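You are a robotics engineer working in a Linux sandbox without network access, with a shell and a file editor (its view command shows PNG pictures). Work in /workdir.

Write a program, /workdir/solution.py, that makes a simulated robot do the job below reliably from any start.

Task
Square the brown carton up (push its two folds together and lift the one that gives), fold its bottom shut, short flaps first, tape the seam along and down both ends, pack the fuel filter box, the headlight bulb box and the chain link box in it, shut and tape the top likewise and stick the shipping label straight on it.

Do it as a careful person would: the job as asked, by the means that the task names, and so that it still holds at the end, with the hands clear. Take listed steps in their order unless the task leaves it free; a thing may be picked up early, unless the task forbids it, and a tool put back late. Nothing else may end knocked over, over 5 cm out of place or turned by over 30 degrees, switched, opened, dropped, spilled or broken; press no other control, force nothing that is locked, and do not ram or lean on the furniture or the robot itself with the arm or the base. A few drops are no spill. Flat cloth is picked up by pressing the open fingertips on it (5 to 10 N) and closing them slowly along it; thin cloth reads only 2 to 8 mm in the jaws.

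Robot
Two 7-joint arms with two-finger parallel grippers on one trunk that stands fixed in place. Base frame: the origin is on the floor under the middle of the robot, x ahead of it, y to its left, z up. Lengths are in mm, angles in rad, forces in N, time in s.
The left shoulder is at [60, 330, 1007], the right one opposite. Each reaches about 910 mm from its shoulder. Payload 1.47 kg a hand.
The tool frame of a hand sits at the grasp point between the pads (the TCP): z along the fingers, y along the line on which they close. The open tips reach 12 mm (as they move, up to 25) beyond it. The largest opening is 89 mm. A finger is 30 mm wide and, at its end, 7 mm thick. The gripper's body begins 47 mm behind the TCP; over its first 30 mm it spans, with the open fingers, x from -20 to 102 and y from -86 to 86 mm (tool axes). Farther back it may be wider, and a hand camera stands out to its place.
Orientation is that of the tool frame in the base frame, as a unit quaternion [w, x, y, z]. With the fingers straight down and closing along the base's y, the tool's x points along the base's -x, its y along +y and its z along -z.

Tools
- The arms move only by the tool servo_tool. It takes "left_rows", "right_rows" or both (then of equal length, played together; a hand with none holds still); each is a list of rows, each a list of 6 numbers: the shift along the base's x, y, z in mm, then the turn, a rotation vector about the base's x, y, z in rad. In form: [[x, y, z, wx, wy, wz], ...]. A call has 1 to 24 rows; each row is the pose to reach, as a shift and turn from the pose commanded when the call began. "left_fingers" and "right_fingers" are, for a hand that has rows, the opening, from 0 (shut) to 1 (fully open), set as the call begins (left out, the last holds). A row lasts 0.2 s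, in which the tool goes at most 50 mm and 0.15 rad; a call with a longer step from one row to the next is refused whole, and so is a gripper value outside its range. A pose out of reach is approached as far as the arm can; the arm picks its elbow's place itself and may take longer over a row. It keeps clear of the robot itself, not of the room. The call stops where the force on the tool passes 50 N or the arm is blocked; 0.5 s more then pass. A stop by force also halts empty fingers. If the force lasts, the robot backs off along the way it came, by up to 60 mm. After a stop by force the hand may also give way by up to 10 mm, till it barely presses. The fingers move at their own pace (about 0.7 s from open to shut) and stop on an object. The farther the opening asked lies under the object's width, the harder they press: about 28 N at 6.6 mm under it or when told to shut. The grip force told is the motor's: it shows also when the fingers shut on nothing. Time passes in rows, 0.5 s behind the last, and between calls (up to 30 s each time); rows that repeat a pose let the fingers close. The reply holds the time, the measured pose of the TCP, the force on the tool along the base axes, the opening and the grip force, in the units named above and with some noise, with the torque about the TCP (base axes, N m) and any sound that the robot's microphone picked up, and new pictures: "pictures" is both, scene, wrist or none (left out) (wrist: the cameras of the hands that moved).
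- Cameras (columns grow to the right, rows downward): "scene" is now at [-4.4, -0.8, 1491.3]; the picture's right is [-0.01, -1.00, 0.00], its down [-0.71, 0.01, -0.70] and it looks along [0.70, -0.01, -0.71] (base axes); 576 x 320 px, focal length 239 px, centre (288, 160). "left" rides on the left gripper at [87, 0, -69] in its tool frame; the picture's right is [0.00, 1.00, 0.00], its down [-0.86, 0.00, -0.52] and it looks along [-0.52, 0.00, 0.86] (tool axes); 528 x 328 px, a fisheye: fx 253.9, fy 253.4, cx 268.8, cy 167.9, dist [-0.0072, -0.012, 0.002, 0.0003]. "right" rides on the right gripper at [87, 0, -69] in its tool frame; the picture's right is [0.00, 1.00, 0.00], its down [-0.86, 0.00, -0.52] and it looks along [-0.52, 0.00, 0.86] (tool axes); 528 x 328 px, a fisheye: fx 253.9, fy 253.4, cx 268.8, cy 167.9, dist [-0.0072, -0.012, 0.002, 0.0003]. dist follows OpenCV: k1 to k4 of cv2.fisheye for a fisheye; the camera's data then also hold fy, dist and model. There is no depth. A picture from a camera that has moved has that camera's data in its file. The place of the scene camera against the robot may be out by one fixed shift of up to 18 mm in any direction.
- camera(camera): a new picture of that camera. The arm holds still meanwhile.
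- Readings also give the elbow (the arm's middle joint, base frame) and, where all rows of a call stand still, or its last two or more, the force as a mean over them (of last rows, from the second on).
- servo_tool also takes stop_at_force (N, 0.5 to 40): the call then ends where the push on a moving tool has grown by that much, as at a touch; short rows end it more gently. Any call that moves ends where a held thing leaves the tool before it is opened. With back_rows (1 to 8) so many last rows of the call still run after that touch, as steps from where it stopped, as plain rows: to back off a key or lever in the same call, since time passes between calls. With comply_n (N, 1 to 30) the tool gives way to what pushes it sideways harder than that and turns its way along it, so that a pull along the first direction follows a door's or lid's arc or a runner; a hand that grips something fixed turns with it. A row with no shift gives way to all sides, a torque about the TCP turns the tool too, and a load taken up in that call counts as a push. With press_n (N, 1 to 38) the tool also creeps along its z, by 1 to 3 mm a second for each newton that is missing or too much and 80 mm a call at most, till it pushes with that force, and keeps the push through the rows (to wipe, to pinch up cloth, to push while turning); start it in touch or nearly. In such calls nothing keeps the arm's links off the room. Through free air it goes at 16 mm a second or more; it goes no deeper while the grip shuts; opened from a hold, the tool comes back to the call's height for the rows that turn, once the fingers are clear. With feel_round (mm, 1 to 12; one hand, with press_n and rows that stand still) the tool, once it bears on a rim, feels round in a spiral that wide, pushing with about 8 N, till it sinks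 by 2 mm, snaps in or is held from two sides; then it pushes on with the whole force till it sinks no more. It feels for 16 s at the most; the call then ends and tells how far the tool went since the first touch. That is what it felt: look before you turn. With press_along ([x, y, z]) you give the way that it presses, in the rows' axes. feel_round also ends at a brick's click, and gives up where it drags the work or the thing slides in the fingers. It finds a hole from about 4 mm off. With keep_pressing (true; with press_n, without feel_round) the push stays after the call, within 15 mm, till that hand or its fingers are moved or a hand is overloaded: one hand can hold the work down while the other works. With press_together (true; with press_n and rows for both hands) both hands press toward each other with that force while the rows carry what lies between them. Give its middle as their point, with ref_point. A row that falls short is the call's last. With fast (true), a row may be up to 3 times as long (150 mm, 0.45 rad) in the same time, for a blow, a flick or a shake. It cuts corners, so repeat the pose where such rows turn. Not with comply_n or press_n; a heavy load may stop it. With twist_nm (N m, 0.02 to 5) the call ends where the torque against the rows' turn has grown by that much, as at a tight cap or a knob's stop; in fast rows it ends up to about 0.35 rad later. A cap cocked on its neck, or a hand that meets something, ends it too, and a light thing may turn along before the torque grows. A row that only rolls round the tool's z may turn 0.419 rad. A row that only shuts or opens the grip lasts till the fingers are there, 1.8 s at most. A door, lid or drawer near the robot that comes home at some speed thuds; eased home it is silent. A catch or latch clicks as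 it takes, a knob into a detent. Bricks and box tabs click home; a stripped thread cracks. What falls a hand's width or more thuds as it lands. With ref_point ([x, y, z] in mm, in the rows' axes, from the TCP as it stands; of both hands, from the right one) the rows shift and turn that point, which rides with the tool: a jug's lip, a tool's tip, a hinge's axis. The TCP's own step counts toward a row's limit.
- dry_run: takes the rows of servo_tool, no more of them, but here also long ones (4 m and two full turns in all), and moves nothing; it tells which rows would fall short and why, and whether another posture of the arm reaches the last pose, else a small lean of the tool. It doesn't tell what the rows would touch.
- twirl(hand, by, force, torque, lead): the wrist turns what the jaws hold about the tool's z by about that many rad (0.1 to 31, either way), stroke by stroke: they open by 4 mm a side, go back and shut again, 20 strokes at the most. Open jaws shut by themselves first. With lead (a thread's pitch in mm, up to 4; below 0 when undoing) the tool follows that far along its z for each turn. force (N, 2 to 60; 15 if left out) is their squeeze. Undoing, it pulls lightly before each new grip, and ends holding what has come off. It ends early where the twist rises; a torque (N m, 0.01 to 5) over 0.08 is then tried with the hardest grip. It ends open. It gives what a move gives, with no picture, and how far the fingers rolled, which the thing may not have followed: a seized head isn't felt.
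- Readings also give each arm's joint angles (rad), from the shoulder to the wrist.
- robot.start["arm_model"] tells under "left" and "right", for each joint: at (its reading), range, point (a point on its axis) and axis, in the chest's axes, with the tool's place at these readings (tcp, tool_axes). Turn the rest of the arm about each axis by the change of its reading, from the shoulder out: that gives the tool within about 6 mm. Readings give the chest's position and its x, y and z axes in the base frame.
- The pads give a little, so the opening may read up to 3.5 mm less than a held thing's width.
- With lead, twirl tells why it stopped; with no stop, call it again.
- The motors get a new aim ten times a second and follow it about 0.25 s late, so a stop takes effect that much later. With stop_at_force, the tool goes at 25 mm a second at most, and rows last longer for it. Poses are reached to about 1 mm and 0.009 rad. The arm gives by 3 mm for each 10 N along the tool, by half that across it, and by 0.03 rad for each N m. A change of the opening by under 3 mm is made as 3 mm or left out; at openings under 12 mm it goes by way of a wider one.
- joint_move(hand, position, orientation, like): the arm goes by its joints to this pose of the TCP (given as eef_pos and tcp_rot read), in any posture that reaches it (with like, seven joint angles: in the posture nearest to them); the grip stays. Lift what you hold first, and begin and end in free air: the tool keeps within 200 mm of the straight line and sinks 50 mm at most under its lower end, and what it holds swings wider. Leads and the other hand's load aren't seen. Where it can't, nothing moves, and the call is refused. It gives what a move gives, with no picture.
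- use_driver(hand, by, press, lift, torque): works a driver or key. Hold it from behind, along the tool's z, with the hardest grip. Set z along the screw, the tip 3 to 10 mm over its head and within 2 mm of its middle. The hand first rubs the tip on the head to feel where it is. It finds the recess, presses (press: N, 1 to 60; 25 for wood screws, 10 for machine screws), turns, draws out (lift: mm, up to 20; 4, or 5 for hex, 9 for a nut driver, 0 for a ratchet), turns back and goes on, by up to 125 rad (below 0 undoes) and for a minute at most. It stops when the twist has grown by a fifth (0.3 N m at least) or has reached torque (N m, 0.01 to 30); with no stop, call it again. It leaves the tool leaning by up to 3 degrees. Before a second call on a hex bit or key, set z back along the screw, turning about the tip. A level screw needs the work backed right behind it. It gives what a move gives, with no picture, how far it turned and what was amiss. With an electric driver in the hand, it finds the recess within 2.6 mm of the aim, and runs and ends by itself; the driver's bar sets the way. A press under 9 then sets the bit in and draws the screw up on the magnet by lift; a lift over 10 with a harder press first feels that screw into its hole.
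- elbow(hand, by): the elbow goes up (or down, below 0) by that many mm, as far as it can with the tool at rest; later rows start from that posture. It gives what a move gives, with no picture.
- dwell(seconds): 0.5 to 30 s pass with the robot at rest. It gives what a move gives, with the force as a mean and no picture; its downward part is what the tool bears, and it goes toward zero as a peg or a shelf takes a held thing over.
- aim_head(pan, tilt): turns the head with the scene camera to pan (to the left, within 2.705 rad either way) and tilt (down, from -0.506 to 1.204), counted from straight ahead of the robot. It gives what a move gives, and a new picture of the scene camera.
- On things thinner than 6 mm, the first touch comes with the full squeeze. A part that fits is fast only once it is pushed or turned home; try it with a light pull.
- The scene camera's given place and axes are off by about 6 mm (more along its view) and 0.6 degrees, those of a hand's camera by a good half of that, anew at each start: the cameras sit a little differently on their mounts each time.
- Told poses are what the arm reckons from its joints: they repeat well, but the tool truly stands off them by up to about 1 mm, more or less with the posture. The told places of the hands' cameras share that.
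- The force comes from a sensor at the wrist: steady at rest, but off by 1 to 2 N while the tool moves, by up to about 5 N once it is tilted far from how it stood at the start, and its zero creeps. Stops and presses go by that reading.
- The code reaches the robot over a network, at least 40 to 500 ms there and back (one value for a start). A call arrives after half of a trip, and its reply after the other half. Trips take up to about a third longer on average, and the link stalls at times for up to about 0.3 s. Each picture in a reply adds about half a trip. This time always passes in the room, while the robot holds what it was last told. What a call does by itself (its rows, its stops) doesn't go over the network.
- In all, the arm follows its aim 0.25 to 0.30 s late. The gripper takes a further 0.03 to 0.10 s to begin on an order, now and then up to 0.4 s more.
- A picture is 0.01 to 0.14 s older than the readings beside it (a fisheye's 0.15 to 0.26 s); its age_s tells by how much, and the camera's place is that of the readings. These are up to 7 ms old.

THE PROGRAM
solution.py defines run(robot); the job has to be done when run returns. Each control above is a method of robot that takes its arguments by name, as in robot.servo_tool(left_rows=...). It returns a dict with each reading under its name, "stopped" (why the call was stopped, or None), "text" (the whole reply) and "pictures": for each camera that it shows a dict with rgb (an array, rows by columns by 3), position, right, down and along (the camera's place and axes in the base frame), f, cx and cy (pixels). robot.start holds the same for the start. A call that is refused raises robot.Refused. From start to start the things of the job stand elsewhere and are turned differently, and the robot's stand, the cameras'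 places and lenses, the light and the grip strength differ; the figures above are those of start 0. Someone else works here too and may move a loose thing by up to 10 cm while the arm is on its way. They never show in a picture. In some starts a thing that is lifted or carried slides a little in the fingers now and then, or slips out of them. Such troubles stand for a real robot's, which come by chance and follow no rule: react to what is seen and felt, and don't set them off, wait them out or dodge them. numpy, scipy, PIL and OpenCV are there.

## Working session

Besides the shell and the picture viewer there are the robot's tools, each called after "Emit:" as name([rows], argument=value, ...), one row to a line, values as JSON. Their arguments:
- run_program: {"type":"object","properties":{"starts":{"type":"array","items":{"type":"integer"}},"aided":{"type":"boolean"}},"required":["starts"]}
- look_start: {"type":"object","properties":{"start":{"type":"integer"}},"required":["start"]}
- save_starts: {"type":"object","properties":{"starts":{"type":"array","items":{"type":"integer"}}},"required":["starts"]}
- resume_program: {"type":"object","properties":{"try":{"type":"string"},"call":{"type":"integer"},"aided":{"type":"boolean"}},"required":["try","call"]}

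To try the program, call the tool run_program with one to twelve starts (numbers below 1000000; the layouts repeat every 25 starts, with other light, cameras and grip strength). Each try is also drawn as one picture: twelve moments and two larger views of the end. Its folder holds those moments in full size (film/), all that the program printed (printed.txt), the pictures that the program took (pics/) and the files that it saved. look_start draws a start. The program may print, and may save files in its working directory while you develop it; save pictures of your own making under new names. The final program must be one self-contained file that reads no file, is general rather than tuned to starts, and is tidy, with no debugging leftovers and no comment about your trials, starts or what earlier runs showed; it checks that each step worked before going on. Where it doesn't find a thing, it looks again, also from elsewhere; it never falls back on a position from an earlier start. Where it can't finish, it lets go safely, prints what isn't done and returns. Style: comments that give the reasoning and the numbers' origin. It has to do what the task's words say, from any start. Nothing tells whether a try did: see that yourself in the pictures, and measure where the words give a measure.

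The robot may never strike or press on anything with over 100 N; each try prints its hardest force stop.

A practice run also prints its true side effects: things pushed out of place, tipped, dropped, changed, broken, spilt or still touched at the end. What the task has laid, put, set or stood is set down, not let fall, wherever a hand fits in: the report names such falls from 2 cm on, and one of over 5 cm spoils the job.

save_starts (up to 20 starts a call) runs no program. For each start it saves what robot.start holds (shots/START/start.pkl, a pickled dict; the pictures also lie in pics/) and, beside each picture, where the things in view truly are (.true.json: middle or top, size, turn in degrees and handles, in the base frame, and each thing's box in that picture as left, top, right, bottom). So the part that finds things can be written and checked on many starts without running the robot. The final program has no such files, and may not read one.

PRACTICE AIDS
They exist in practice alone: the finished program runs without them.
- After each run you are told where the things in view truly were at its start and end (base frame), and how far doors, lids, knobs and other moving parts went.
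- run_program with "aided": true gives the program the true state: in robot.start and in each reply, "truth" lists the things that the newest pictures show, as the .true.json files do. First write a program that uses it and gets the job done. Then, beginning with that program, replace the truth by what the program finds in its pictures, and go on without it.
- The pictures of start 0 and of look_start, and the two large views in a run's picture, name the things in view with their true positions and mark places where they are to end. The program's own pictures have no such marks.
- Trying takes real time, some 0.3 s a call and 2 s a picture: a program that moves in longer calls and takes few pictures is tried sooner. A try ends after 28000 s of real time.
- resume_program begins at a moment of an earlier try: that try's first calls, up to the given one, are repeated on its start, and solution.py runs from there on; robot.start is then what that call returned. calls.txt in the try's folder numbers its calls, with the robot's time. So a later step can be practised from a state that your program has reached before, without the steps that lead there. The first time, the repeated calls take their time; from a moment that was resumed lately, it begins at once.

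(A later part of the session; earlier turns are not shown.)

```bash
cd /workdir; cat prog/d_arms.py prog/e_work.py
```

```text
# ================================================================ moving

# Out of each other's way, and higher than the standing carton.
REST = {LEFT: (V(450, 260, 1130), ori(-30, 25)), RIGHT: (V(450, -560, 1130), ori(20, 25))}

# Joint angles (rad): the usual posture, and those for taping. The right elbow out leaves the last joint its range,
# and the left elbow back lets the right forearm pass.
ELBOW_UP = 0, -.2, 0, 1.7, 0, 1.3, 0
ELBOW_OUT = 2, -.6, -1.65, 1.6, -.55, 1.5, -2
ELBOW_BACK = .95, .6, -.75, 2.2, .7, -.7, -.9

ARM_GIVE = .6       # mm per N, of an arm pressing down with tilted fingers
MOST_ROWS = 24      # in one call
LADEN = {'step': 30, 'turn': .1}    # the pace with something in the hand, two thirds of the usual one


class Arms:
    """The robot's controls, in absolute poses."""

    def __init__(self, robot):
        self.robot = robot
        self.readings = dict(robot.start)
        self.aim = {hand: self.pose(hand) for hand in HANDS}    # the commanded poses
        self.holding = dict.fromkeys(HANDS)                     # the pose in which to put a held thing back
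        self.mount = dict.fromkeys(HANDS, np.zeros(3))          # how far the cameras sit off their told places
        self.cast = dict.fromkeys(HANDS, 0)                     # and how they tint their pictures
        self.pressure = {}                                      # the upward force that a pressing hand should read
        self.heard = ''                                         # all sounds since it was last emptied

    def call(self, control, **arguments):
        reply = getattr(self.robot, control)(**arguments)
        self.readings.update(reply)
        self.heard += str(reply.get('heard', ''))
        for hand in HANDS:
            if self.holding[hand] and self.gap(hand) < 10:      # half of the thinnest load, the gun's handle
                self.holding[hand], self.aim[hand] = None, self.pose(hand)
                raise Setback(f'the {hand} hand has lost its load')
        return reply

    def pose(self, hand):
        w, x, y, z = self.readings[hand + '_tcp_rot']
        return V(*self.readings[hand + '_eef_pos']), Rotation.from_quat([x, y, z, w]).as_matrix()

    def force(self, hand):
        return V(*self.readings[hand + '_force'])

    def gap(self, hand):
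        return self.readings[hand + '_finger_gap']

    def wait(self, seconds=.5):
        self.call('dwell', seconds=seconds)

    def unwind(self, hand, pose, posture=ELBOW_UP):
        """Goes by the joints to a pose; the posture's first angle counts from the pose's direction."""
        x, y, z, w = Rotation.from_matrix(pose[1]).as_quat().tolist()
        swing = -SIDE[hand] * math.radians(heading(pose[0] - SHOULDER[hand]))
        for _ in range(2):
            try:
                self.call('joint_move', hand=hand, position=pose[0].tolist(), orientation=[w, x, y, z],
                          like=[swing + posture[0], *posture[1:]])
                break
            except self.robot.Refused:      # the joints' way would swing too wide: get nearer first
                self.move(hand, pose)
                self.call('elbow', hand=hand, by=200)
        self.wait()
        self.aim[hand] = self.pose(hand)

    def rows(self, stages, step, turn):
        """The stages, cut into rows of step mm and turn rad at most."""
        rows, last = [], self.aim
        for stage in stages:
            count = math.ceil(max(max(norm(p - last[hand][0]) / step, norm(turn_between(last[hand][1], R)) / turn, 1)
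                                  for hand, (p, R) in stage.items()))
            rows += [{hand: blend(last[hand], stage[hand], (i + 1) / count) for hand in stage} for i in range(count)]
            last = stage
        return rows

    def path(self, stages, gaps=None, step=45, turn=.14, touch=None):
        """Takes one hand or both through the stages, each {hand: pose}; the usual pace is just under the robot's most.

        With touch (N) it ends at a contact, and tells whether there was one.
        """
        hands, rows = list(stages[0]), self.rows(stages, step, turn)
        for first in range(0, len(rows), MOST_ROWS):
            batch = rows[first:first + MOST_ROWS]
            arguments = {'stop_at_force': touch} if touch else {}
            for hand in hands:
                p, R = self.aim[hand]
                arguments[hand + '_rows'] = [np.r_[row[hand][0] - p, turn_between(R, row[hand][1])].tolist()
                                             for row in batch]
                if gaps and not first:
                    arguments[hand + '_fingers'] = gaps[hand] / OPEN
            reply = self.call('servo_tool', **arguments)
            stopped = reply['stopped'] or ('out of reach' in reply['text'] and 'a pose is out of reach')
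            if not stopped:
                self.aim.update(batch[-1])
                continue
            self.aim.update({hand: self.pose(hand) for hand in hands})
            if 'left the tool' in stopped and not any(self.holding[hand] for hand in hands):
                # Only card that lay between open fingers has come away: go on from the nearest row.
                done = np.argmin([sum(norm(row[hand][0] - self.aim[hand][0]) for hand in hands) for row in batch])
                return self.path(rows[first + done:], None, step, turn, touch)
            if touch and 'as was asked' in stopped:
                return True
            raise Setback(stopped)
        return False

    def move(self, hand, *poses, gap=None, **pace):
        return self.path([{hand: pose} for pose in poses], None if gap is None else {hand: gap}, **pace)

    def shift(self, hand, by, **pace):
        return self.move(hand, moved(self.aim[hand], by), **pace)

    def grip(self, hand, gap):
        self.move(hand, self.aim[hand], gap=min(gap, OPEN))

    def travel(self, goals, over, gaps=None, **pace):
        """Takes the hands to {hand: pose}: up to the height over, across, and down."""
        stages = [{}, {}, {}]
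        for hand, goal in goals.items():
            if norm(self.force(hand)) < 3 and norm(self.aim[hand][0] - self.pose(hand)[0]) > 5:
                self.aim[hand] = self.pose(hand)        # it has given way, as both hands do at a touch of either
            start, end = (moved(pose, max(over - pose[0][2], 0) * UP) for pose in (self.aim[hand], goal))
            # Half way as seen from the resting hand, so that the wrist never takes the way past its limit.
            rest = REST[hand][1]
            half = turned(rest, (turn_between(rest, start[1]) + turn_between(rest, end[1])) / 2)
            for stage, pose in zip(stages, (start, ((start[0] + end[0]) / 2, half), end)):
                stage[hand] = leaned_into_reach(hand, pose)
        self.path([*stages, goals], gaps, **pace)

    def rest(self, hand):
        """Takes a hand aside. Its elbow drifts from move to move, and is set right here, in free air."""
        if norm(self.aim[hand][0] - REST[hand][0]) > 5:
            with contextlib.suppress(Setback):      # where the straight way is barred, the joints find another
                self.travel({hand: REST[hand]}, REST[hand][0][2])
            self.unwind(hand, REST[hand])

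    def bear(self, hand, pose, newtons, idle=None):
        """Presses down where the pose just touches; tells how far below it the hand came.

        idle is the upward force read in free air, if the hand isn't there now.
        """
        self.pressure[hand] = newtons + (self.force(hand)[2] if idle is None else idle)
        self.move(hand, moved(pose, -ARM_GIVE * newtons * UP), step=8)
        self.keep_bearing(hand)
        return pose[0][2] - self.pose(hand)[0][2]

    def keep_bearing(self, hand):
        """Brings a pressing hand to within 2 N of its force, which is as good as the sensor."""
        for _ in range(8):
            missing = self.pressure[hand] - self.force(hand)[2]
            if abs(missing) < 2:
                break
            self.shift(hand, -np.clip(ARM_GIVE * missing, -5, 4) * UP)

    def picture(self, hand):
        self.wait()     # the arm is still settling after a move, and a picture is up to 0.26 s old
        pic = self.call('camera', camera=hand)['pictures'][hand]
        return dict(pic, position=V(*pic['position']) + self.pose(hand)[1] @ self.mount[hand], cast=self.cast[hand])

    def calibrate(self, hand, point):
        """Finds how a camera sits, from the open fingertips against three patches of bright table near a point."""
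        pics = []
        for shift in (V(0, 70, 250), V(-50, 0, 250), V(0, -70, 250)):
            self.move(hand, (point + shift, ori(0, 45)), gap=OPEN)
            pics.append(self.picture(hand))
        self.mount[hand] = mount_error(pics)


# ================================================================ finding things, and room to work in

WORK_DEPTH = 395        # of the table's front part; behind it stand things that are no part of the job
SEARCH_DISTANCE, SEARCH_REACH = 480, 330        # from so far off, a picture shows that much to either side

# From where the table is searched: each hand's own half first, then the rest of what it can see.
STATIONS = {LEFT: [V(610, 110, TABLE), V(560, -100, TABLE), V(680, 300, TABLE)],
            RIGHT: [V(610, -380, TABLE), V(580, -620, TABLE), V(560, -120, TABLE)]}


class Workplace(Arms):
    """What is known of the table and the things on it."""

    def __init__(self, robot):
        super().__init__(robot)
        self.places = {}                        # the loose things on the table, as last seen
        self.near_edge = self.left_edge = None
        self.carton = self.stance = None        # once it is squared
        self.hold = None                        # where the left hand holds the shut flaps down: 'seam' or 'aside'

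    def over(self):
        """A height of the TCP at which the fingers, and a box in them, pass over everything."""
        return TABLE + (self.stance.top if self.stance else LABEL_HEIGHT) + 75

    def look(self, hand, target, distance):
        self.travel({hand: view_pose(hand, target, distance)}, self.over(), {hand: OPEN})
        return self.picture(hand)

    def survey(self):
        """Calibrates both hand cameras, and finds the table's edges and all things of the job."""
        for hand in HANDS:
            self.unwind(hand, view_pose(hand, STATIONS[hand][0], SEARCH_DISTANCE))
        for hand, other, tone, names in ((LEFT, RIGHT, WOOD, [*BOXES, LABEL]), (RIGHT, LEFT, CARD, [GUN, FLAT])):
            station = STATIONS[hand][0]
            self.rest(other)
            self.calibrate(hand, station)
            pic = self.look(hand, station, SEARCH_DISTANCE)
            pic['cast'] = self.cast[hand] = colour_cast(pic, tone)
            if hand == LEFT:
                self.near_edge, self.left_edge = table_edges(pic, station)
            for name in names:
                self.locate(name, spot(pic, name, station, SEARCH_REACH))

    def locate(self, name, glimpse=None):
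        """Looks closely where a thing was last seen, and searches the table if it isn't there."""
        hand, distance = (RIGHT, 370) if name in (FLAT, GUN) else (LEFT, 320)
        place = glimpse or self.places.get(name)
        for station in [None, *STATIONS[hand]]:
            if station is not None:
                place = spot(self.look(hand, station, SEARCH_DISTANCE), name, station, SEARCH_REACH)
            if place:       # it may be moved by 100 mm while the hand is on its way
                place = spot(self.look(hand, place.p, distance), name, place.p, 120)
            if place:
                self.places[name] = place
                return place
        raise Setback(f'the {name} is nowhere to be seen')

    def measure(self, *stances):
        """Looks at the carton, from two places if need be. Notes where it is and which of the stances fits best."""
        if not self.hold:
            self.rest(LEFT)
        for aside, farther in ((0, 0), (-60, 70)):
            target = self.carton.at(0, self.stance.aside + aside, self.stance.top)
            pic = self.look(RIGHT, target, self.stance.distance + farther)
            for reach, spread in ((25, 8), (125, 40)):      # where it was left, then where it may have been moved to
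                fits = [(*match(pic, stance.model, self.carton.raised(stance.top), reach, spread), stance)
                        for stance in stances]
                score, place, stance = max(fits, key=lambda fit: fit[0] - fit[2].least)
                if score > stance.least:
                    self.carton, self.stance = place.raised(-stance.top), stance
                    return pic
        raise Setback(f'the carton is not seen {stances[0].name}')

    def blocks(self, names):
        return [block for name in names if name in self.places for block in blocks_of(name, self.places[name])]

    def others(self, name):
        """All that stands about one thing."""
        carton = [carton_block(self.carton, self.stance)] if self.stance else []
        return self.blocks(set(self.places) - {name}) + carton

    def find_room(self, wish, points, stages, feet, toll=lambda place: 0):
        """The place nearest to wish for some work, and the points that it needs free there; or None.

        For the work at wish, points are what the carton sweeps, stages the hands' poses, and feet the points that
        have to be over the table. Label and gun must be 6 mm clear, and should be 15; a box can be moved, which
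        counts as 50 mm of way. toll tells what else speaks against a place, also in mm.
        """
        poses = [item for stage in stages for item in stage.items()]
        points = np.vstack([points] + [hand_points(pose, 25) for _, pose in poses])
        back = Block(Place(V(self.near_edge + WORK_DEPTH + 300, 0, TABLE), 0), 300, 1000, 60)
        fixed, boxes = self.blocks([LABEL, GUN]) + [back], self.blocks(BOXES)
        least, best = math.inf, None
        for shift in sorted((V(x, y, 0) for x, y in itertools.product(range(-250, 251, 10), repeat=2)), key=norm):
            if norm(shift) >= least:
                break
            if min(foot[0] for foot in feet) + shift[0] < self.near_edge:
                continue
            if not all(in_reach(hand, moved(pose, shift)) for hand, pose in poses):
                continue
            place, needed = Place(wish.p + shift, wish.yaw), points + shift
            free, in_the_way = clearance(needed, fixed), sum(clearance(needed, [box]) < 10 for box in boxes)
            cost = norm(shift) + 8 * max(15 - free, 0) + 50 * in_the_way + toll(place)
            if free > 6 and cost < least:
                least, best = cost, (place, needed)
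        return best


# ================================================================ picking up and setting down

LIFT = 80       # of a thing that is picked up; it then clears the label's stand


class Handling(Workplace):
    """Takes hold of the boxes and the tape gun, and puts them down again."""

    def close_in(self, hand, name, grasp, hover):
        """Hovers over a thing until it is seen where it was expected: someone may have moved it meanwhile."""
        for _ in range(4):
            expected = self.places[name]
            self.travel({hand: moved(grasp(), hover * UP)}, self.over(), {hand: OPEN})
            place = spot_near(self.picture(hand), name, expected, allowance=.05)
            self.places[name] = place or self.locate(name)
            if place and norm(place.p - expected.p) < 8:
                return
        raise Setback(f'the {name} is not where it was seen')

    def reach_down(self, hand, name, pose):
        if self.move(hand, pose, touch=5) and self.pose(hand)[0][2] > pose[0][2] + 4:
            raise Setback(f'the fingers met something above the {name}')

    def confirm(self, hand, name, place, tolerance):
        """A last look, from the fingers, that the thing was not moved while they came down."""
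        seen = spot_near(self.picture(hand), name, place, allowance=.08)
        if not seen or norm(seen.p - place.p) > tolerance:
            raise Setback(f'the {name} is not at the fingers as planned')

    def take(self, hand, name, widths):
        """Shuts the jaws; their gap has to be one of the thing's widths, less 1.5 mm that the pads give."""
        self.grip(hand, 0)
        if all(abs(self.gap(hand) + 1.5 - width) > 4 for width in widths):
            self.grip(hand, widths[0] + 20)
            raise Setback(f'the jaws missed the {name}')
        self.holding[hand] = self.aim[hand]

    def lower(self, hand, pose, deeper=8):
        """Lowers the held thing till it is borne; tells whether that was at the pose, or 18 mm above after a slide."""
        self.wait()
        borne = (self.move(hand, moved(pose, 10 * UP), touch=6)
                 or self.move(hand, moved(pose, -deeper * UP), step=2, touch=3))
        return borne and self.pose(hand)[0][2] - pose[0][2] < 18

    def release(self, hand, gap):
        self.holding[hand] = None
        self.grip(hand, gap)

    def put_back(self, hand):
        """Sets the held thing, if any, down in its place: a box over the carton, the gun low beside it."""
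        pose = self.holding[hand]
        if pose:
            if hand == LEFT:
                self.travel({hand: moved(pose, 40 * UP)}, self.over(), **LADEN)
            self.move(hand, moved(pose, 15 * UP), **LADEN)
            self.lower(hand, pose)
            self.release(hand, self.gap(hand) + (14 if hand == LEFT else 35))
            self.shift(hand, LIFT * UP)

    def box_grip(self, name, ways, margin=3):
        """Of the ways (turn, tilt, grip, cant) to hold a box, the best one: (pose, opening, way), or None.

        Room round the hand and play in the jaws speak for a way; a twisted wrist and a slanting hand against it.
        """
        box, place, blocks = BOXES[name], self.places[name], self.others(name)
        best, most = None, -math.inf
        for way, play in itertools.product(ways, (24, 14)):
            turn, tilt, grip, cant = way
            pose = box_grasp(box, Place(place.p, place.yaw + turn), tilt, grip, cant)
            opening = (box.length if turn % 180 else box.width) + play
            twist = abs(wrap(place.yaw + turn - heading(place.p - SHOULDER[LEFT])))
            if opening > OPEN or twist > 125 or not in_reach(LEFT, moved(pose, LIFT * UP)):
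                continue
            points = hand_points(pose, opening)
            free = clearance(points, blocks)
            merit = min(free, 15) + play / 2 - twist / 20 - tilt / 10 - abs(cant)
            if free > margin and points[:, 2].min() >= TABLE and merit > most:
                best, most = (pose, opening, way), merit
        return best

    def pick_box(self, name, ways):
        """Lifts a box with the left hand, and tells in which of the ways."""
        def plan():
            found = self.box_grip(name, ways)
            if not found:
                raise Setback(f'the fingers have no room at the {name}')
            return found
        self.rest(RIGHT)
        self.close_in(LEFT, name, lambda: plan()[0], LIFT)
        box, (pose, opening, way) = BOXES[name], plan()
        self.move(LEFT, moved(pose, LIFT * UP), gap=opening)
        self.reach_down(LEFT, name, pose)
        turn, *_, cant = way
        widths = [box.length] if turn % 180 else [box.width, box.height]
        self.take(LEFT, name, [width + 14 * abs(sind(cant)) for width in widths])       # canted jaws stand wider
        self.shift(LEFT, LIFT * UP, step=15)
        self.confirm(LEFT, name, self.places[name].raised(LIFT), 9)     # down on the table the label may hide it
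        return way

    def park(self, name, keep_free):
        """Moves a box to an open spot on the left of the table, lengthwise to the arm."""
        box, blocks = BOXES[name], self.others(name)

        def merit(place):       # 70 mm all round are enough for the knuckles; then the nearer to the arm the better
            room = min(clearance(footprint(place, box.length / 2, box.width / 2), blocks),
                       clearance(keep_free, blocks_of(name, place)))
            return min(room, 70) - norm(place.p - V(500, 250, TABLE)) / 20
        grid = itertools.product(np.arange(self.near_edge + 65, 690, 20), np.arange(60, self.left_edge - 50, 20))
        target = max((Place(V(*xy, TABLE), 0) for xy in grid if norm(xy - SHOULDER[LEFT][:2]) > 410), key=merit)
        ways = itertools.product((0, 90, 180, 270), (0, 20, 40), (0, -15), range(-24, 25, 6))
        turn, *way = self.pick_box(name, list(ways))
        self.holding[LEFT] = box_grasp(box, Place(target.p, -(turn % 180)), *way)
        self.put_back(LEFT)
        self.places[name] = target

    def clear_away(self, points):
        """Parks the boxes that stand among the points, the leftmost first; tells whether there were any."""
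        names = [name for name in BOXES if clearance(points, self.blocks([name])) < 10]
        for name in sorted(names, key=lambda name: -self.places[name].p[1]):
            self.park(name, points)
        return bool(names)

    def let_go(self):
        """Frees the hands without dropping or dragging anything; only a hand that holds the flaps down stays."""
        for hand in (RIGHT,) if self.hold else (RIGHT, LEFT):
            for action in (self.put_back, self.rest):
                with contextlib.suppress(Setback, self.robot.Refused):
                    action(hand)
```

```bash
cd /workdir; cat prog/f_job.py
```

```text
# ================================================================ the job

TRIES = 6       # for each step
HOLD_DOWN = 15  # N on the shut flaps: twice what the roller presses with, so the carton neither slides nor tips


class Job(Handling):
    def __init__(self, robot):
        super().__init__(robot)
        self.bench = None           # where the carton is worked on
        self.gun_home = None        # where the tape gun belongs, until it is seen there again
        self.seat = None            # how it sits in the right jaws
        self.label_skew = None      # how the label lies in the left jaws, while it does

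    def steps(self):
        return [('find the things', self.survey),
                ('square the carton up', self.square),
                ('stand it bottom up', self.stand_up),
                ('fold the bottom shut', self.shut, BOTTOM_OPEN, BOTTOM_SHUT),
                ('tape the bottom', self.tape, BOTTOM_TAPED),
                ('lay the tape gun aside', self.tidy_gun),
                ('lay the carton on its side', self.quarter_turn, BOTTOM_TAPED, ON_SIDE),
                ('stand it on its bottom', self.quarter_turn, ON_SIDE, TOP_OPEN),
                *((f'pack the {name}', self.pack, name) for name in BOXES),
                ('fold the top shut', self.shut, TOP_OPEN, TOP_SHUT),
                ('tape the top', self.tape, TOP_TAPED),
                ('stick the label on', self.stick_label),
                ('press the label down', self.press_label),
                ('leave the tape gun in its place', self.tidy_gun)]

    # ------------------------------------------------------------ squaring up

    def room_to_square(self, flat):
        stages = [feeling_poses(flat), *(squaring_poses(flat, angle, 0) for angle in (0, 25, 45, 65, 85)),
                  clamp_poses(squared_place(flat).at(z=LYING), flat.yaw, 0, WIDE)]
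        feet = [flat.at(-30, y) for y in (-FOLD - 25, FOLD + 25)]       # both hands have to feel the table
        return self.find_room(flat, footprint(flat, RIM, FOLD + 5), stages, feet)

    def room_to_swing(self, flat, end, angle):
        places = [swung(flat, end, angle * part) for part in (0, .5, 1)]
        swept = np.vstack([footprint(place, RIM + 5, FOLD + 5) for place in places])
        stages = [{RIGHT: swing_pose(place, end, np.sign(angle), 15)} for place in places]
        return self.find_room(flat, swept, stages, [place.p - 90 * X for place in places])

    def plan_flat(self, flat):
        """Room to square the flat carton as it is turned, or else to turn it further: (room, end to push, angle)."""
        room = abs(flat.yaw) < 33 and self.room_to_square(flat)     # turned more, it is out of the wrists' ranges
        if room:
            return room, 0, 0
        angle = np.clip(-flat.yaw, -30, 30)
        for end in (-1, 1):
            room = self.room_to_swing(flat, end, angle)
            if room and abs(angle) > 5:
                return room, end, angle
        raise Setback('there is no room to open the carton')

    def drag_flat(self, flat, target):
        """Fingers grip card better than the table does, but it lags by about a seventh of the way."""
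        pose = pressing(flat.at(z=3 * BOARD), 0, 10, OPEN)
        self.travel({RIGHT: moved(pose, 12 * UP)}, self.over())
        self.bear(RIGHT, pose, 7)
        self.shift(RIGHT, 1.15 * (target.p - flat.p), step=8)

    def swing_flat(self, flat, end, angle):
        sense = np.sign(angle)
        start = swing_pose(flat, end, sense, 15)
        self.travel({RIGHT: moved(start, 20 * UP)}, self.over(), {RIGHT: 0})
        arc = [swing_pose(swung(flat, end, part), end, sense) for part in np.linspace(0, angle, 5)]
        self.move(RIGHT, start, *arc, step=8)

    def lay_out(self):
        """Slides and turns the flat carton till its bottom faces the robot and both hands get at its folds."""
        for _ in range(20):
            self.rest(LEFT)
            flat = self.locate(FLAT)
            (target, needed), end, angle = self.plan_flat(flat)
            half_way = Place((flat.p + target.p) / 2, flat.yaw)
            if self.clear_away(np.vstack([needed, footprint(half_way, RIM, FOLD)])):
                continue
            if norm(target.p - flat.p) > 5:
                self.drag_flat(flat, target)
            elif angle:
                self.swing_flat(flat, end, angle)
            else:
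                return flat
            self.shift(RIGHT, 40 * UP, step=15)
        raise Setback('the flat carton does not follow the fingers')

    def feel_table(self, flat):
        """Sets both hands down beside the folds; tells by how much each finds the table above its reckoned height."""
        above = {hand: moved(pose, 20 * UP) for hand, pose in feeling_poses(flat).items()}
        self.travel(above, self.over(), {LEFT: 0, RIGHT: 0})
        level = {}
        for hand in HANDS:
            self.shift(hand, -30 * UP, step=2, touch=2)
            level[hand] = hand_points(self.pose(hand), 0)[:, 2].min() - TABLE
            if abs(level[hand]) > 3:
                raise Setback('a finger did not come down beside the carton')
        self.confirm(LEFT, FLAT, flat, 15)
        return level

    def square(self):
        """Pushes the two folds together and lifts the one that gives, the right one, till the carton is a tube."""
        self.stance = None
        flat = self.lay_out()
        level = self.feel_table(flat)       # the creases have to be met to a millimetre

        def poses(angle, squeeze):
            return {hand: moved(pose, level[hand] * UP) for hand, pose in squaring_poses(flat, angle, squeeze).items()}
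        self.path([poses(0, -APART), poses(0, -APART / 2)], step=6)
        self.grip(RIGHT, 25)
        idle = self.force(RIGHT)
        # The arms give way: 22 mm of squeeze make the 15 to 20 N under which the fold starts to rise.
        self.path([poses(0, 22)], step=4)
        self.path([poses(angle, 22) for angle in (5, 8, 12, 18, 25)], step=3)
        if norm(self.force(RIGHT) - idle) < 4:
            raise Setback('the fold did not rise with the fingers')
        self.path([poses(angle, np.interp(angle, [25, 60], [22, 5])) for angle in range(30, 86, 5)], step=8)
        # The left hand has to leave now, so the right one presses down till friction alone holds the carton.
        self.path([poses(88, 10)], step=4)
        self.move(LEFT, *(moved(self.aim[LEFT], flat.vector(0, y, z)) for y, z in ((12, 0), (110, 170))))
        # Creases spring back by some 48 degrees, so the walls are bent to 135, which is as far as they go.
        self.move(RIGHT, *(poses(a, np.interp(a, [95, 120], [10, 4]))[RIGHT] for a in range(95, 136, 10)), step=8)
        self.wait(2)
        self.move(RIGHT, *(poses(angle, 4)[RIGHT] for angle in (125, 115, 105, 95, 90)), step=8)
        self.shift(RIGHT, flat.vector(0, -10, 40), step=8)
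        self.carton, self.stance = squared_place(flat), TUBE
        self.measure(TUBE)
        del self.places[FLAT]

    # ------------------------------------------------------------ turning the carton

    def find_bench(self):
        """Where the carton can be turned, folded, packed and taped: at best midway in both arms' ranges.

        The farthest reaches are those of turning, of packing the right slot and of folding the far flap.
        """
        wish = Place(V(500, -180, TABLE), 0)
        stages = [clamp_poses(wish.at(z=LID + HIGH_GRIP), 0, LEAST_LEAN, WIDE),
                  {LEFT: slot_pose(wish, BOXES['headlight bulb box'], SLOTS[1], FLOOR + 100)},
                  {LEFT: far_flap_pose(wish.raised(RIM), 0, 15)}]
        swept = np.vstack([footprint(wish.shifted(-20), 110, HALF_L + 10), footprint(wish, 35, 165)])  # carton, gun
        room = self.find_room(wish, swept, stages, [wish.at(-LYING - 5.5)],
                              toll=lambda place: 6 * abs(pinch_skew(self.places[LABEL], place)))
        if not room:
            raise Setback('there is no room to stand the carton')
        return room

    def stand_up(self):
        self.bench, needed = self.find_bench()
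        self.clear_away(needed)
        self.quarter_turn(TUBE, BOTTOM_OPEN)

    def descend(self, poses):
        """Lowers both hands beside the carton, gently, in case it has been moved."""
        if self.path([poses], touch=6):
            raise Setback('a hand met something on its way down beside the carton')

    def quarter_turn(self, before, after):
        """Lifts the carton between both hands, tips its near side up and sets it on the bench."""
        self.measure(before, after)
        if self.stance is after:
            return
        grip = HIGH_GRIP if after is TOP_OPEN else 0
        high = 200                      # the corners swing 147 mm wide, and have to pass over the boxes

        def poses(place, height, lean, half):
            return clamp_poses(place.at(*height * UP + Ry(lean - last) @ UP * grip), place.yaw, lean, half)
        # The right hand leans back at first and forward at last, as evenly as the things under its camera allow.
        for last in range(40, LEAST_LEAN - 1, -5):
            lowest = poses(self.bench, after.middle, last, WIDE)[RIGHT]
            if clearance(hand_points(lowest, 0), self.blocks(self.places)) > 12:
                break
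        first = last - 96               # the carton lags by 6 degrees
        over = TABLE + before.top + 50
        self.travel(poses(self.carton, before.top + 15, -20, WIDE + 10), over, {LEFT: 0, RIGHT: 0})
        self.descend(poses(self.carton, before.middle, -20, WIDE))
        self.path([poses(self.carton, before.middle, first, WIDE)], step=25)
        idle = self.force(LEFT)
        self.path([poses(self.carton, before.middle, first, TIGHT)], step=5)
        self.path([poses(self.carton, high, first, TIGHT),
                   *(poses(self.bench, high, lean, TIGHT) for lean in range(first, last + 1, 16)),
                   poses(self.bench, after.middle + 12, last, TIGHT)], step=18, turn=.1)
        if norm(self.force(LEFT) - idle) > 4:       # it has come along
            self.carton, self.stance = self.bench, after
        self.path([poses(self.bench, after.middle, last, TIGHT)], step=3)
        self.path([poses(self.bench, after.middle, last, WIDE)], step=6)
        for hand in HANDS:
            self.rest(hand)
        self.measure(after)

    # ------------------------------------------------------------ folding

    def shut(self, before, after):
        """Folds the carton's upper four flaps; the left hand then holds them.

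        A flap takes 4 N and the carton weighs 1 N, so every push is balanced by the other hand or comes from above.
        Flaps spring half way back, so each is held until the next one covers it.
        """
        if not self.hold:
            self.measure(before)
            for fold in (self.fold_short_flaps, self.fold_far_flap, self.fold_near_flap):
                fold(self.carton.raised(before.middle))
            self.stance, self.hold = after, 'seam'
        self.measure(after)

    def fold_short_flaps(self, middle):
        """Both go half way together; then the left one leads, so that the right hand ends up on both."""
        def poses(left, right):
            return {LEFT: left_flap_pose(middle, left), RIGHT: right_flap_pose(middle, right)}
        above = {hand: moved(pose, 45 * UP) for hand, pose in poses(-12, -12).items()}
        self.travel(above, self.over(), {LEFT: 0, RIGHT: OPEN})
        self.descend(poses(-12, -12))
        idle = self.force(RIGHT)[2]
        self.path([poses(*angles) for angles in zip((0, 15, 30, 45, 60, 75, 90, 90, 90, 90),
                                                    (0, 15, 30, 42, 48, 52, 56, 70, 82, 95))], step=6)
        if self.force(RIGHT)[2] - idle < 1.5:
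            raise Setback('the short flaps are not under the fingers')

    def fold_far_flap(self, middle):
        """The left hand presses on its edge and draws it in by friction; then the right one takes it over."""
        depths = {0: 12, 10: 12, 22: 10, 30: 8, 38: 6, 45: 5, 60: 4, 75: 4, 90: 8}      # by angle; 12 mm make 10 N
        self.shift(LEFT, middle.vector(0, 40, 110))
        self.move(LEFT, far_flap_pose(middle, 0, 30), far_flap_pose(middle, 0, 8))
        self.move(LEFT, *(far_flap_pose(middle, a, -depth) for a, depth in depths.items() if a <= 45), step=4)
        self.shift(RIGHT, 110 * UP, step=15)        # from 45 degrees on, this flap keeps the short ones down
        self.move(LEFT, *(far_flap_pose(middle, a, -depth) for a, depth in depths.items() if a > 45), step=6)
        hold = pressing(middle.at(42, -5, LID), middle.yaw + 95, 50)    # with the knuckles out of the near flap's arc
        self.travel({RIGHT: moved(hold, 15 * UP)}, self.over() - 30, {RIGHT: 0})
        if abs(self.bear(RIGHT, hold, HOLD_DOWN)) > 2 * BOARD:
            raise Setback('the far flap is not down')

    def fold_near_flap(self, middle):
        self.travel({LEFT: near_flap_pose(middle, -12)}, self.over() - 20, {LEFT: 48})
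        idle = self.force(LEFT)[2]
        self.move(LEFT, *(near_flap_pose(middle, angle) for angle in range(0, 91, 15)), step=6)
        if not -3 < self.bear(LEFT, near_flap_pose(middle, 90), HOLD_DOWN, idle) < 8:
            raise Setback('the flaps are not shut')
        self.shift(RIGHT, middle.vector(0, -60, 60))

    # ------------------------------------------------------------ taping

    def pick_gun(self, tilt):
        self.rest(RIGHT)
        self.seat = Seat(0, tilt)
        self.close_in(RIGHT, GUN, lambda: gun_grasp(self.places[GUN], self.seat), 130)
        pose = gun_grasp(self.places[GUN], self.seat)
        self.move(RIGHT, moved(pose, 60 * UP), gap=60)
        self.reach_down(RIGHT, GUN, pose)
        self.confirm(RIGHT, GUN, self.places[GUN], 7)
        self.gun_home = self.gun_home or self.places[GUN]
        self.take(RIGHT, GUN, [GUN_HANDLE])

    def tidy_gun(self):
        """Sees that the gun is back in its place. If it has slipped out it is fetched, from straight above."""
        for _ in range(3):
            if not self.gun_home:
                return
            gun, home = self.locate(GUN), self.gun_home
            if norm(gun.p - home.p) < 20 and abs(wrap(gun.yaw - home.yaw)) < 8:
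                self.gun_home = None
            else:
                self.pick_gun(0)
                self.shift(RIGHT, 30 * UP, step=10)
                self.holding[RIGHT] = gun_grasp(home, self.seat)
                self.put_back(RIGHT)
        raise Setback('the tape gun is not in its place')

    def hold_aside(self, middle):
        """Puts the left hand beside the seam, where it keeps the carton from tipping under the roller."""
        *way, hold = way_aside(middle)
        if self.hold:
            self.shift(LEFT, middle.vector(0, 10, 35), step=15)
            self.shift(LEFT, -60 * X)
        self.hold = None
        self.move(LEFT, *way, gap=0)
        self.unwind(LEFT, way[-1], ELBOW_BACK)
        self.move(LEFT, moved(hold, 12 * UP))
        self.bear(LEFT, hold, HOLD_DOWN)
        self.hold = 'aside'

    def release_lid(self):
        hold, self.hold = self.hold, None
        if hold == 'aside':
            self.move(LEFT, *way_aside(self.carton.raised(self.stance.middle))[::-1])

    def tape(self, after):
        """Fetches the gun, tapes the seam that is uppermost, and returns the gun."""
        self.tidy_gun()
        if not self.hold:       # a second strip, over one that fell short
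            self.measure(after)
            self.hold_aside(self.carton.raised(after.middle))
        middle = self.carton.raised(after.middle)
        self.pick_gun(GUN_TILT)
        self.keep_bearing(LEFT)         # a touch of either hand makes both give way
        self.carry_gun(nose_down(self.places[GUN]), moved(turned_round(self.carton), 30 * UP))
        self.unwind(RIGHT, self.aim[RIGHT], ELBOW_OUT)
        try:
            self.roll_tape(middle)
        finally:
            with contextlib.suppress(Setback):      # a gun lost on the way back is fetched later
                self.return_gun(middle)
        self.let_go()
        self.release_lid()
        self.stance = after
        self.check_tape()

    def carry_gun(self, *goals, pace=LADEN):
        """Takes the gun through its poses, turning it about its roller, and sees how it then sits in the jaws.

        Its nose sinks by up to 10 degrees in a weak grip, which would put the roller 35 mm beside the seam.
        """
        legs = itertools.pairwise([held_gun(self.aim[RIGHT], self.seat), *goals])
        way = [blend(*leg, part) for leg in legs for part in (.25, .5, .75, 1)]
        self.move(RIGHT, *(gun_hand(pose, self.seat) for pose in way), **pace)
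        self.seat = gun_seat(self.picture(RIGHT), self.pose(RIGHT))

    def weigh_gun(self, middle):
        """What the gun's weight does to the force and to the arm at both ends of its range of pitch: (idle, sag).

        It ends with the roller 30 mm off the start of its stroke.
        """
        poses = {LOW_PITCH: on_seam(self.carton.shifted(80), -400, 40, LOW_PITCH),
                 STEEP_PITCH: on_seam(middle, -150, -10, STEEP_PITCH)}
        idle, sag = {}, {}
        for pitch, pose in poses.items():
            self.carry_gun(on_seam(self.carton, -200, 50, 85), pose)
            idle[pitch], sag[pitch] = self.force(RIGHT), self.pose(RIGHT)[0] - self.aim[RIGHT][0]
            if self.seat.slide > 15 or self.seat.tilt > 58:     # else the jaws get pried open, or the wrist runs out
                raise Setback('the tape gun has slid in the jaws')
        return idle, sag

    def roll_tape(self, middle):
        """Rolls the tape on by feel, and cuts it."""
        idle, sag = self.weigh_gun(middle)
        error = -8 * Y      # of the carton's and the roller's places, as felt so far; at first on the safe side

        def hand_pose(point, pitch):
            return moved(gun_hand(on_seam(middle, *(point + error)[1:], pitch), self.seat), -at_pitch(sag, pitch))

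        def roll_to(point, normal, pitch):
            """Tape takes hold from 4 N on. On the walls the lever is long, and much more would pry the jaws open."""
            newtons, give = np.interp(normal[2], [0, 1], [5.3, 7.5]), at_pitch(ROLLER_GIVE, pitch)
            for _ in range(10):
                self.move(RIGHT, hand_pose(point - newtons * give @ normal, pitch), step=4, turn=.06)
                force = (self.force(RIGHT) - at_pitch(idle, pitch)) @ Rz(middle.yaw) * (Y + UP)
                felt = unit(force + normal)     # the surface's true normal in touch, the planned one in free air
                excess = force @ felt - newtons
                error[:] += np.clip(.7 * excess * (felt @ give @ felt), -3, 3) * felt
                if force @ felt > 4.4 and excess < 4:
                    return
            raise Setback('the roller lost the carton')

        self.heard = ''
        for point, normal, pitch in tape_stroke():
            roll_to(point, normal, pitch)
            if point[1] == TAPE_HOLDS and self.hold == 'seam':
                if 'rip' not in self.heard:
                    raise Setback('no tape is heard coming off the roll')
                self.hold_aside(middle)
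                roll_to(point, normal, pitch)
        for pitch in (46, 52, 56):      # raising the handle brings the blade to the tape
            self.move(RIGHT, hand_pose(point - 5 * normal, pitch), turn=.05)
            if 'snap' in self.heard:
                return

    def return_gun(self, middle):
        """Takes the gun from anywhere on its stroke outward, over the carton, down beside it, and to its place."""
        if not self.holding[RIGHT]:
            return
        roller, axes = held_gun(self.aim[RIGHT], self.seat)
        (_, y, z), handle = (roller - middle.p) @ Rz(middle.yaw), -axes[:, 0] @ Rz(middle.yaw)
        if y > -140:
            y, pitch = min(1.17 * y, 140), max(heading(handle[1:]), 55)
            self.carry_gun(on_seam(middle, y, z + 30, pitch), pace={'step': 12})
            if y > -125:
                self.carry_gun(on_seam(middle, y, 100, pitch), on_seam(middle, -200, 100, 85))
        self.carry_gun(on_seam(self.carton, -200, 70, 85))
        self.carry_gun(turned_round(self.carton), nose_down(self.gun_home))
        self.holding[RIGHT] = gun_grasp(self.gun_home, self.seat)

    def check_tape(self):
        """Looks at the seam from above and from both ends, as glare can hide the tape in any one view."""
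        pics = [self.measure(self.stance)]
        middle, tails = self.carton.raised(self.stance.middle), []
        for hand in (RIGHT, LEFT):
            pics.append(self.look(hand, middle.at(0, SIDE[hand] * 290), 250))
            tails += [taped(pics[-1], middle, SIDE[hand] * (HALF_L + BOARD), z) for z in (36, 18)]
        seam = [any(taped(pic, middle, y, LID) for pic in pics) for y in range(-90, 91, 30)]
        if not all(seam + tails):
            raise Setback('the tape does not run along the seam and down both ends')

    # ------------------------------------------------------------ packing

    def contents(self):
        """For each slot, the boxes that are seen in it; 250 square mm are a tenth of the smallest one's top."""
        pic = self.measure(TOP_OPEN)

        def seen(box, slot):
            return colour_area(pic, box.colour, self.carton.shifted(y=slot.y).raised(50), (HALF_W - 5, 45)) > 250
        return {slot: [name for name, box in BOXES.items() if seen(box, slot)] for slot in SLOTS}

    def pack(self, name):
        contents = self.contents()
        if name not in itertools.chain(*contents.values()):     # it may be in already, after slipping from the fingers
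            self.put_in(name, contents)
            if name not in itertools.chain(*self.contents().values()):
                raise Setback(f'the {name} is not seen in the carton')
        del self.places[name]

    def put_in(self, name, contents):
        """Sets a box on the floor of the carton if a slot is free, or else on a box that leaves it the height."""
        box = BOXES[name]
        floors = {slot: FLOOR + sum(BOXES[other].height for other in contents[slot]) for slot in SLOTS}
        slot = min(SLOTS, key=lambda slot: (floors[slot] > FLOOR, floors[slot] + box.height > CEILING))
        ways = [(turn, slot.tilt, slot.grip, 0) for turn in (0, 180)]
        if not self.box_grip(name, ways, 7):        # as it lies, it can't be held the way that the slot needs
            self.park(name, footprint(self.carton, HALF_W, HALF_L))
        self.pick_box(name, ways)
        *way_in, goal = (slot_pose(self.carton, box, slot, floor) for floor in (205, 190, 145, 100, floors[slot]))
        self.travel({LEFT: way_in[0]}, self.over(), step=30)
        if self.move(LEFT, *way_in[1:], touch=6) or not self.lower(LEFT, goal, deeper=floors[slot] + 1):
            raise Setback(f'the {name} does not come to rest where it should')
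        self.release(LEFT, min(self.gap(LEFT) + 6, WIDEST_GAP))
        self.shift(LEFT, 30 * UP, step=8)
        self.move(LEFT, *way_in[::-1], gap=30, step=20)

    # ------------------------------------------------------------ labelling

    def pick_label(self):
        """Pinches the label's free end with the left hand, and peels it up from its stand."""
        self.rest(RIGHT)
        skew = pinch_skew(self.locate(LABEL), self.carton)
        self.travel({LEFT: (LEVEL[0], REST[LEFT][1])}, self.over())
        self.unwind(LEFT, self.aim[LEFT])
        self.move(LEFT, (LEVEL[0], LEVEL[1] @ Rz(90)), LEVEL)
        self.close_in(LEFT, LABEL, lambda: label_approach(self.places[LABEL], skew)[0], 96)
        label = self.places[LABEL]
        before, *over_end = label_approach(label, skew)
        self.move(LEFT, moved(before, 80 * UP), gap=30)
        self.reach_down(LEFT, LABEL, before)
        self.move(LEFT, *over_end, step=8)
        self.grip(LEFT, 0)
        self.move(LEFT, label_grasp(label, LABEL_HEIGHT + 40, 75, skew), step=4)
        self.shift(LEFT, 100 * UP, step=20)
        if spot_near(self.picture(LEFT), LABEL, label, allowance=.1):
            raise Setback('the label is still on its stand')
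        self.label_skew = skew
        self.move(LEFT, LEVEL, STEEP, step=25, turn=.1)

    def stick_label(self):
        """Lays the label on the carton, square to its edges.

        Its free end droops and lands first. The held end sticks to the lower finger, so the right hand pins the label
        to the carton while the left one slides off.
        """
        self.measure(TOP_TAPED)
        if self.label_skew is None:
            self.pick_label()
        target, skew = label_target(self.carton), self.label_skew

        def held(above, back=0):
            return label_grasp(target.shifted(-back), TOP_TAPED.top + above, 70, skew)
        self.move(LEFT, STEEP, held(110), held(70), step=20, turn=.1)
        self.travel({RIGHT: label_pat(target, 110, 40)}, self.over(), {RIGHT: 30})
        free_end = target.shifted(25).raised(TOP_TAPED.top + 45)
        if colour_area(self.picture(RIGHT), 'white', free_end, (15, 30)) < 700:     # of 1800 square mm
            self.label_skew = None
            raise Setback('the label is not in the fingers')
        self.move(LEFT, held(14), step=6)
        self.move(RIGHT, label_pat(target, 30, 25))
        self.move(RIGHT, label_pat(target, 30, -7), step=8)
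        self.move(LEFT, held(18), gap=13)
        self.label_skew = None
        self.move(LEFT, held(18, 36), step=6)
        self.move(LEFT, held(80, 70), STEEP)

    def press_label(self):
        """The fingers grip too well to rub it down, so they pat it: softly, and long enough for the lagging arm."""
        target = label_target(self.carton)
        heights = 8, 4, 0, -3, -6, -6, -6, 8, 8
        pats = [label_pat(target, along, above) for along in range(48, -50, -19) for above in heights]
        self.move(RIGHT, label_pat(target, 30, 8), *pats, step=20)
        self.move(RIGHT, label_pat(target, 0, 60), label_pat(target, 80, 100))
        score, place = match(self.picture(RIGHT), label_model(TOP_TAPED.top), target, 35, 15)
        if score < MODELS[LABEL][1] or abs(wrap(place.yaw - target.yaw)) > 5:
            raise Setback('the label is not seen lying straight on the carton')


def run(robot):
    job = Job(robot)
    steps = job.steps()
    for number, (name, step, *arguments) in enumerate(steps):
        for _ in range(TRIES):
            try:
                step(*arguments)
                break
            except (Setback, robot.Refused) as why:
                print(f'Could not {name}: {why}')
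                job.let_go()
        else:
            with contextlib.suppress(Setback, robot.Refused):
                job.release_lid()
            job.let_go()
            print('Not done: ' + '; '.join(step[0] for step in steps[number:]))
            return
    print('The carton is packed, taped and labelled.')
```

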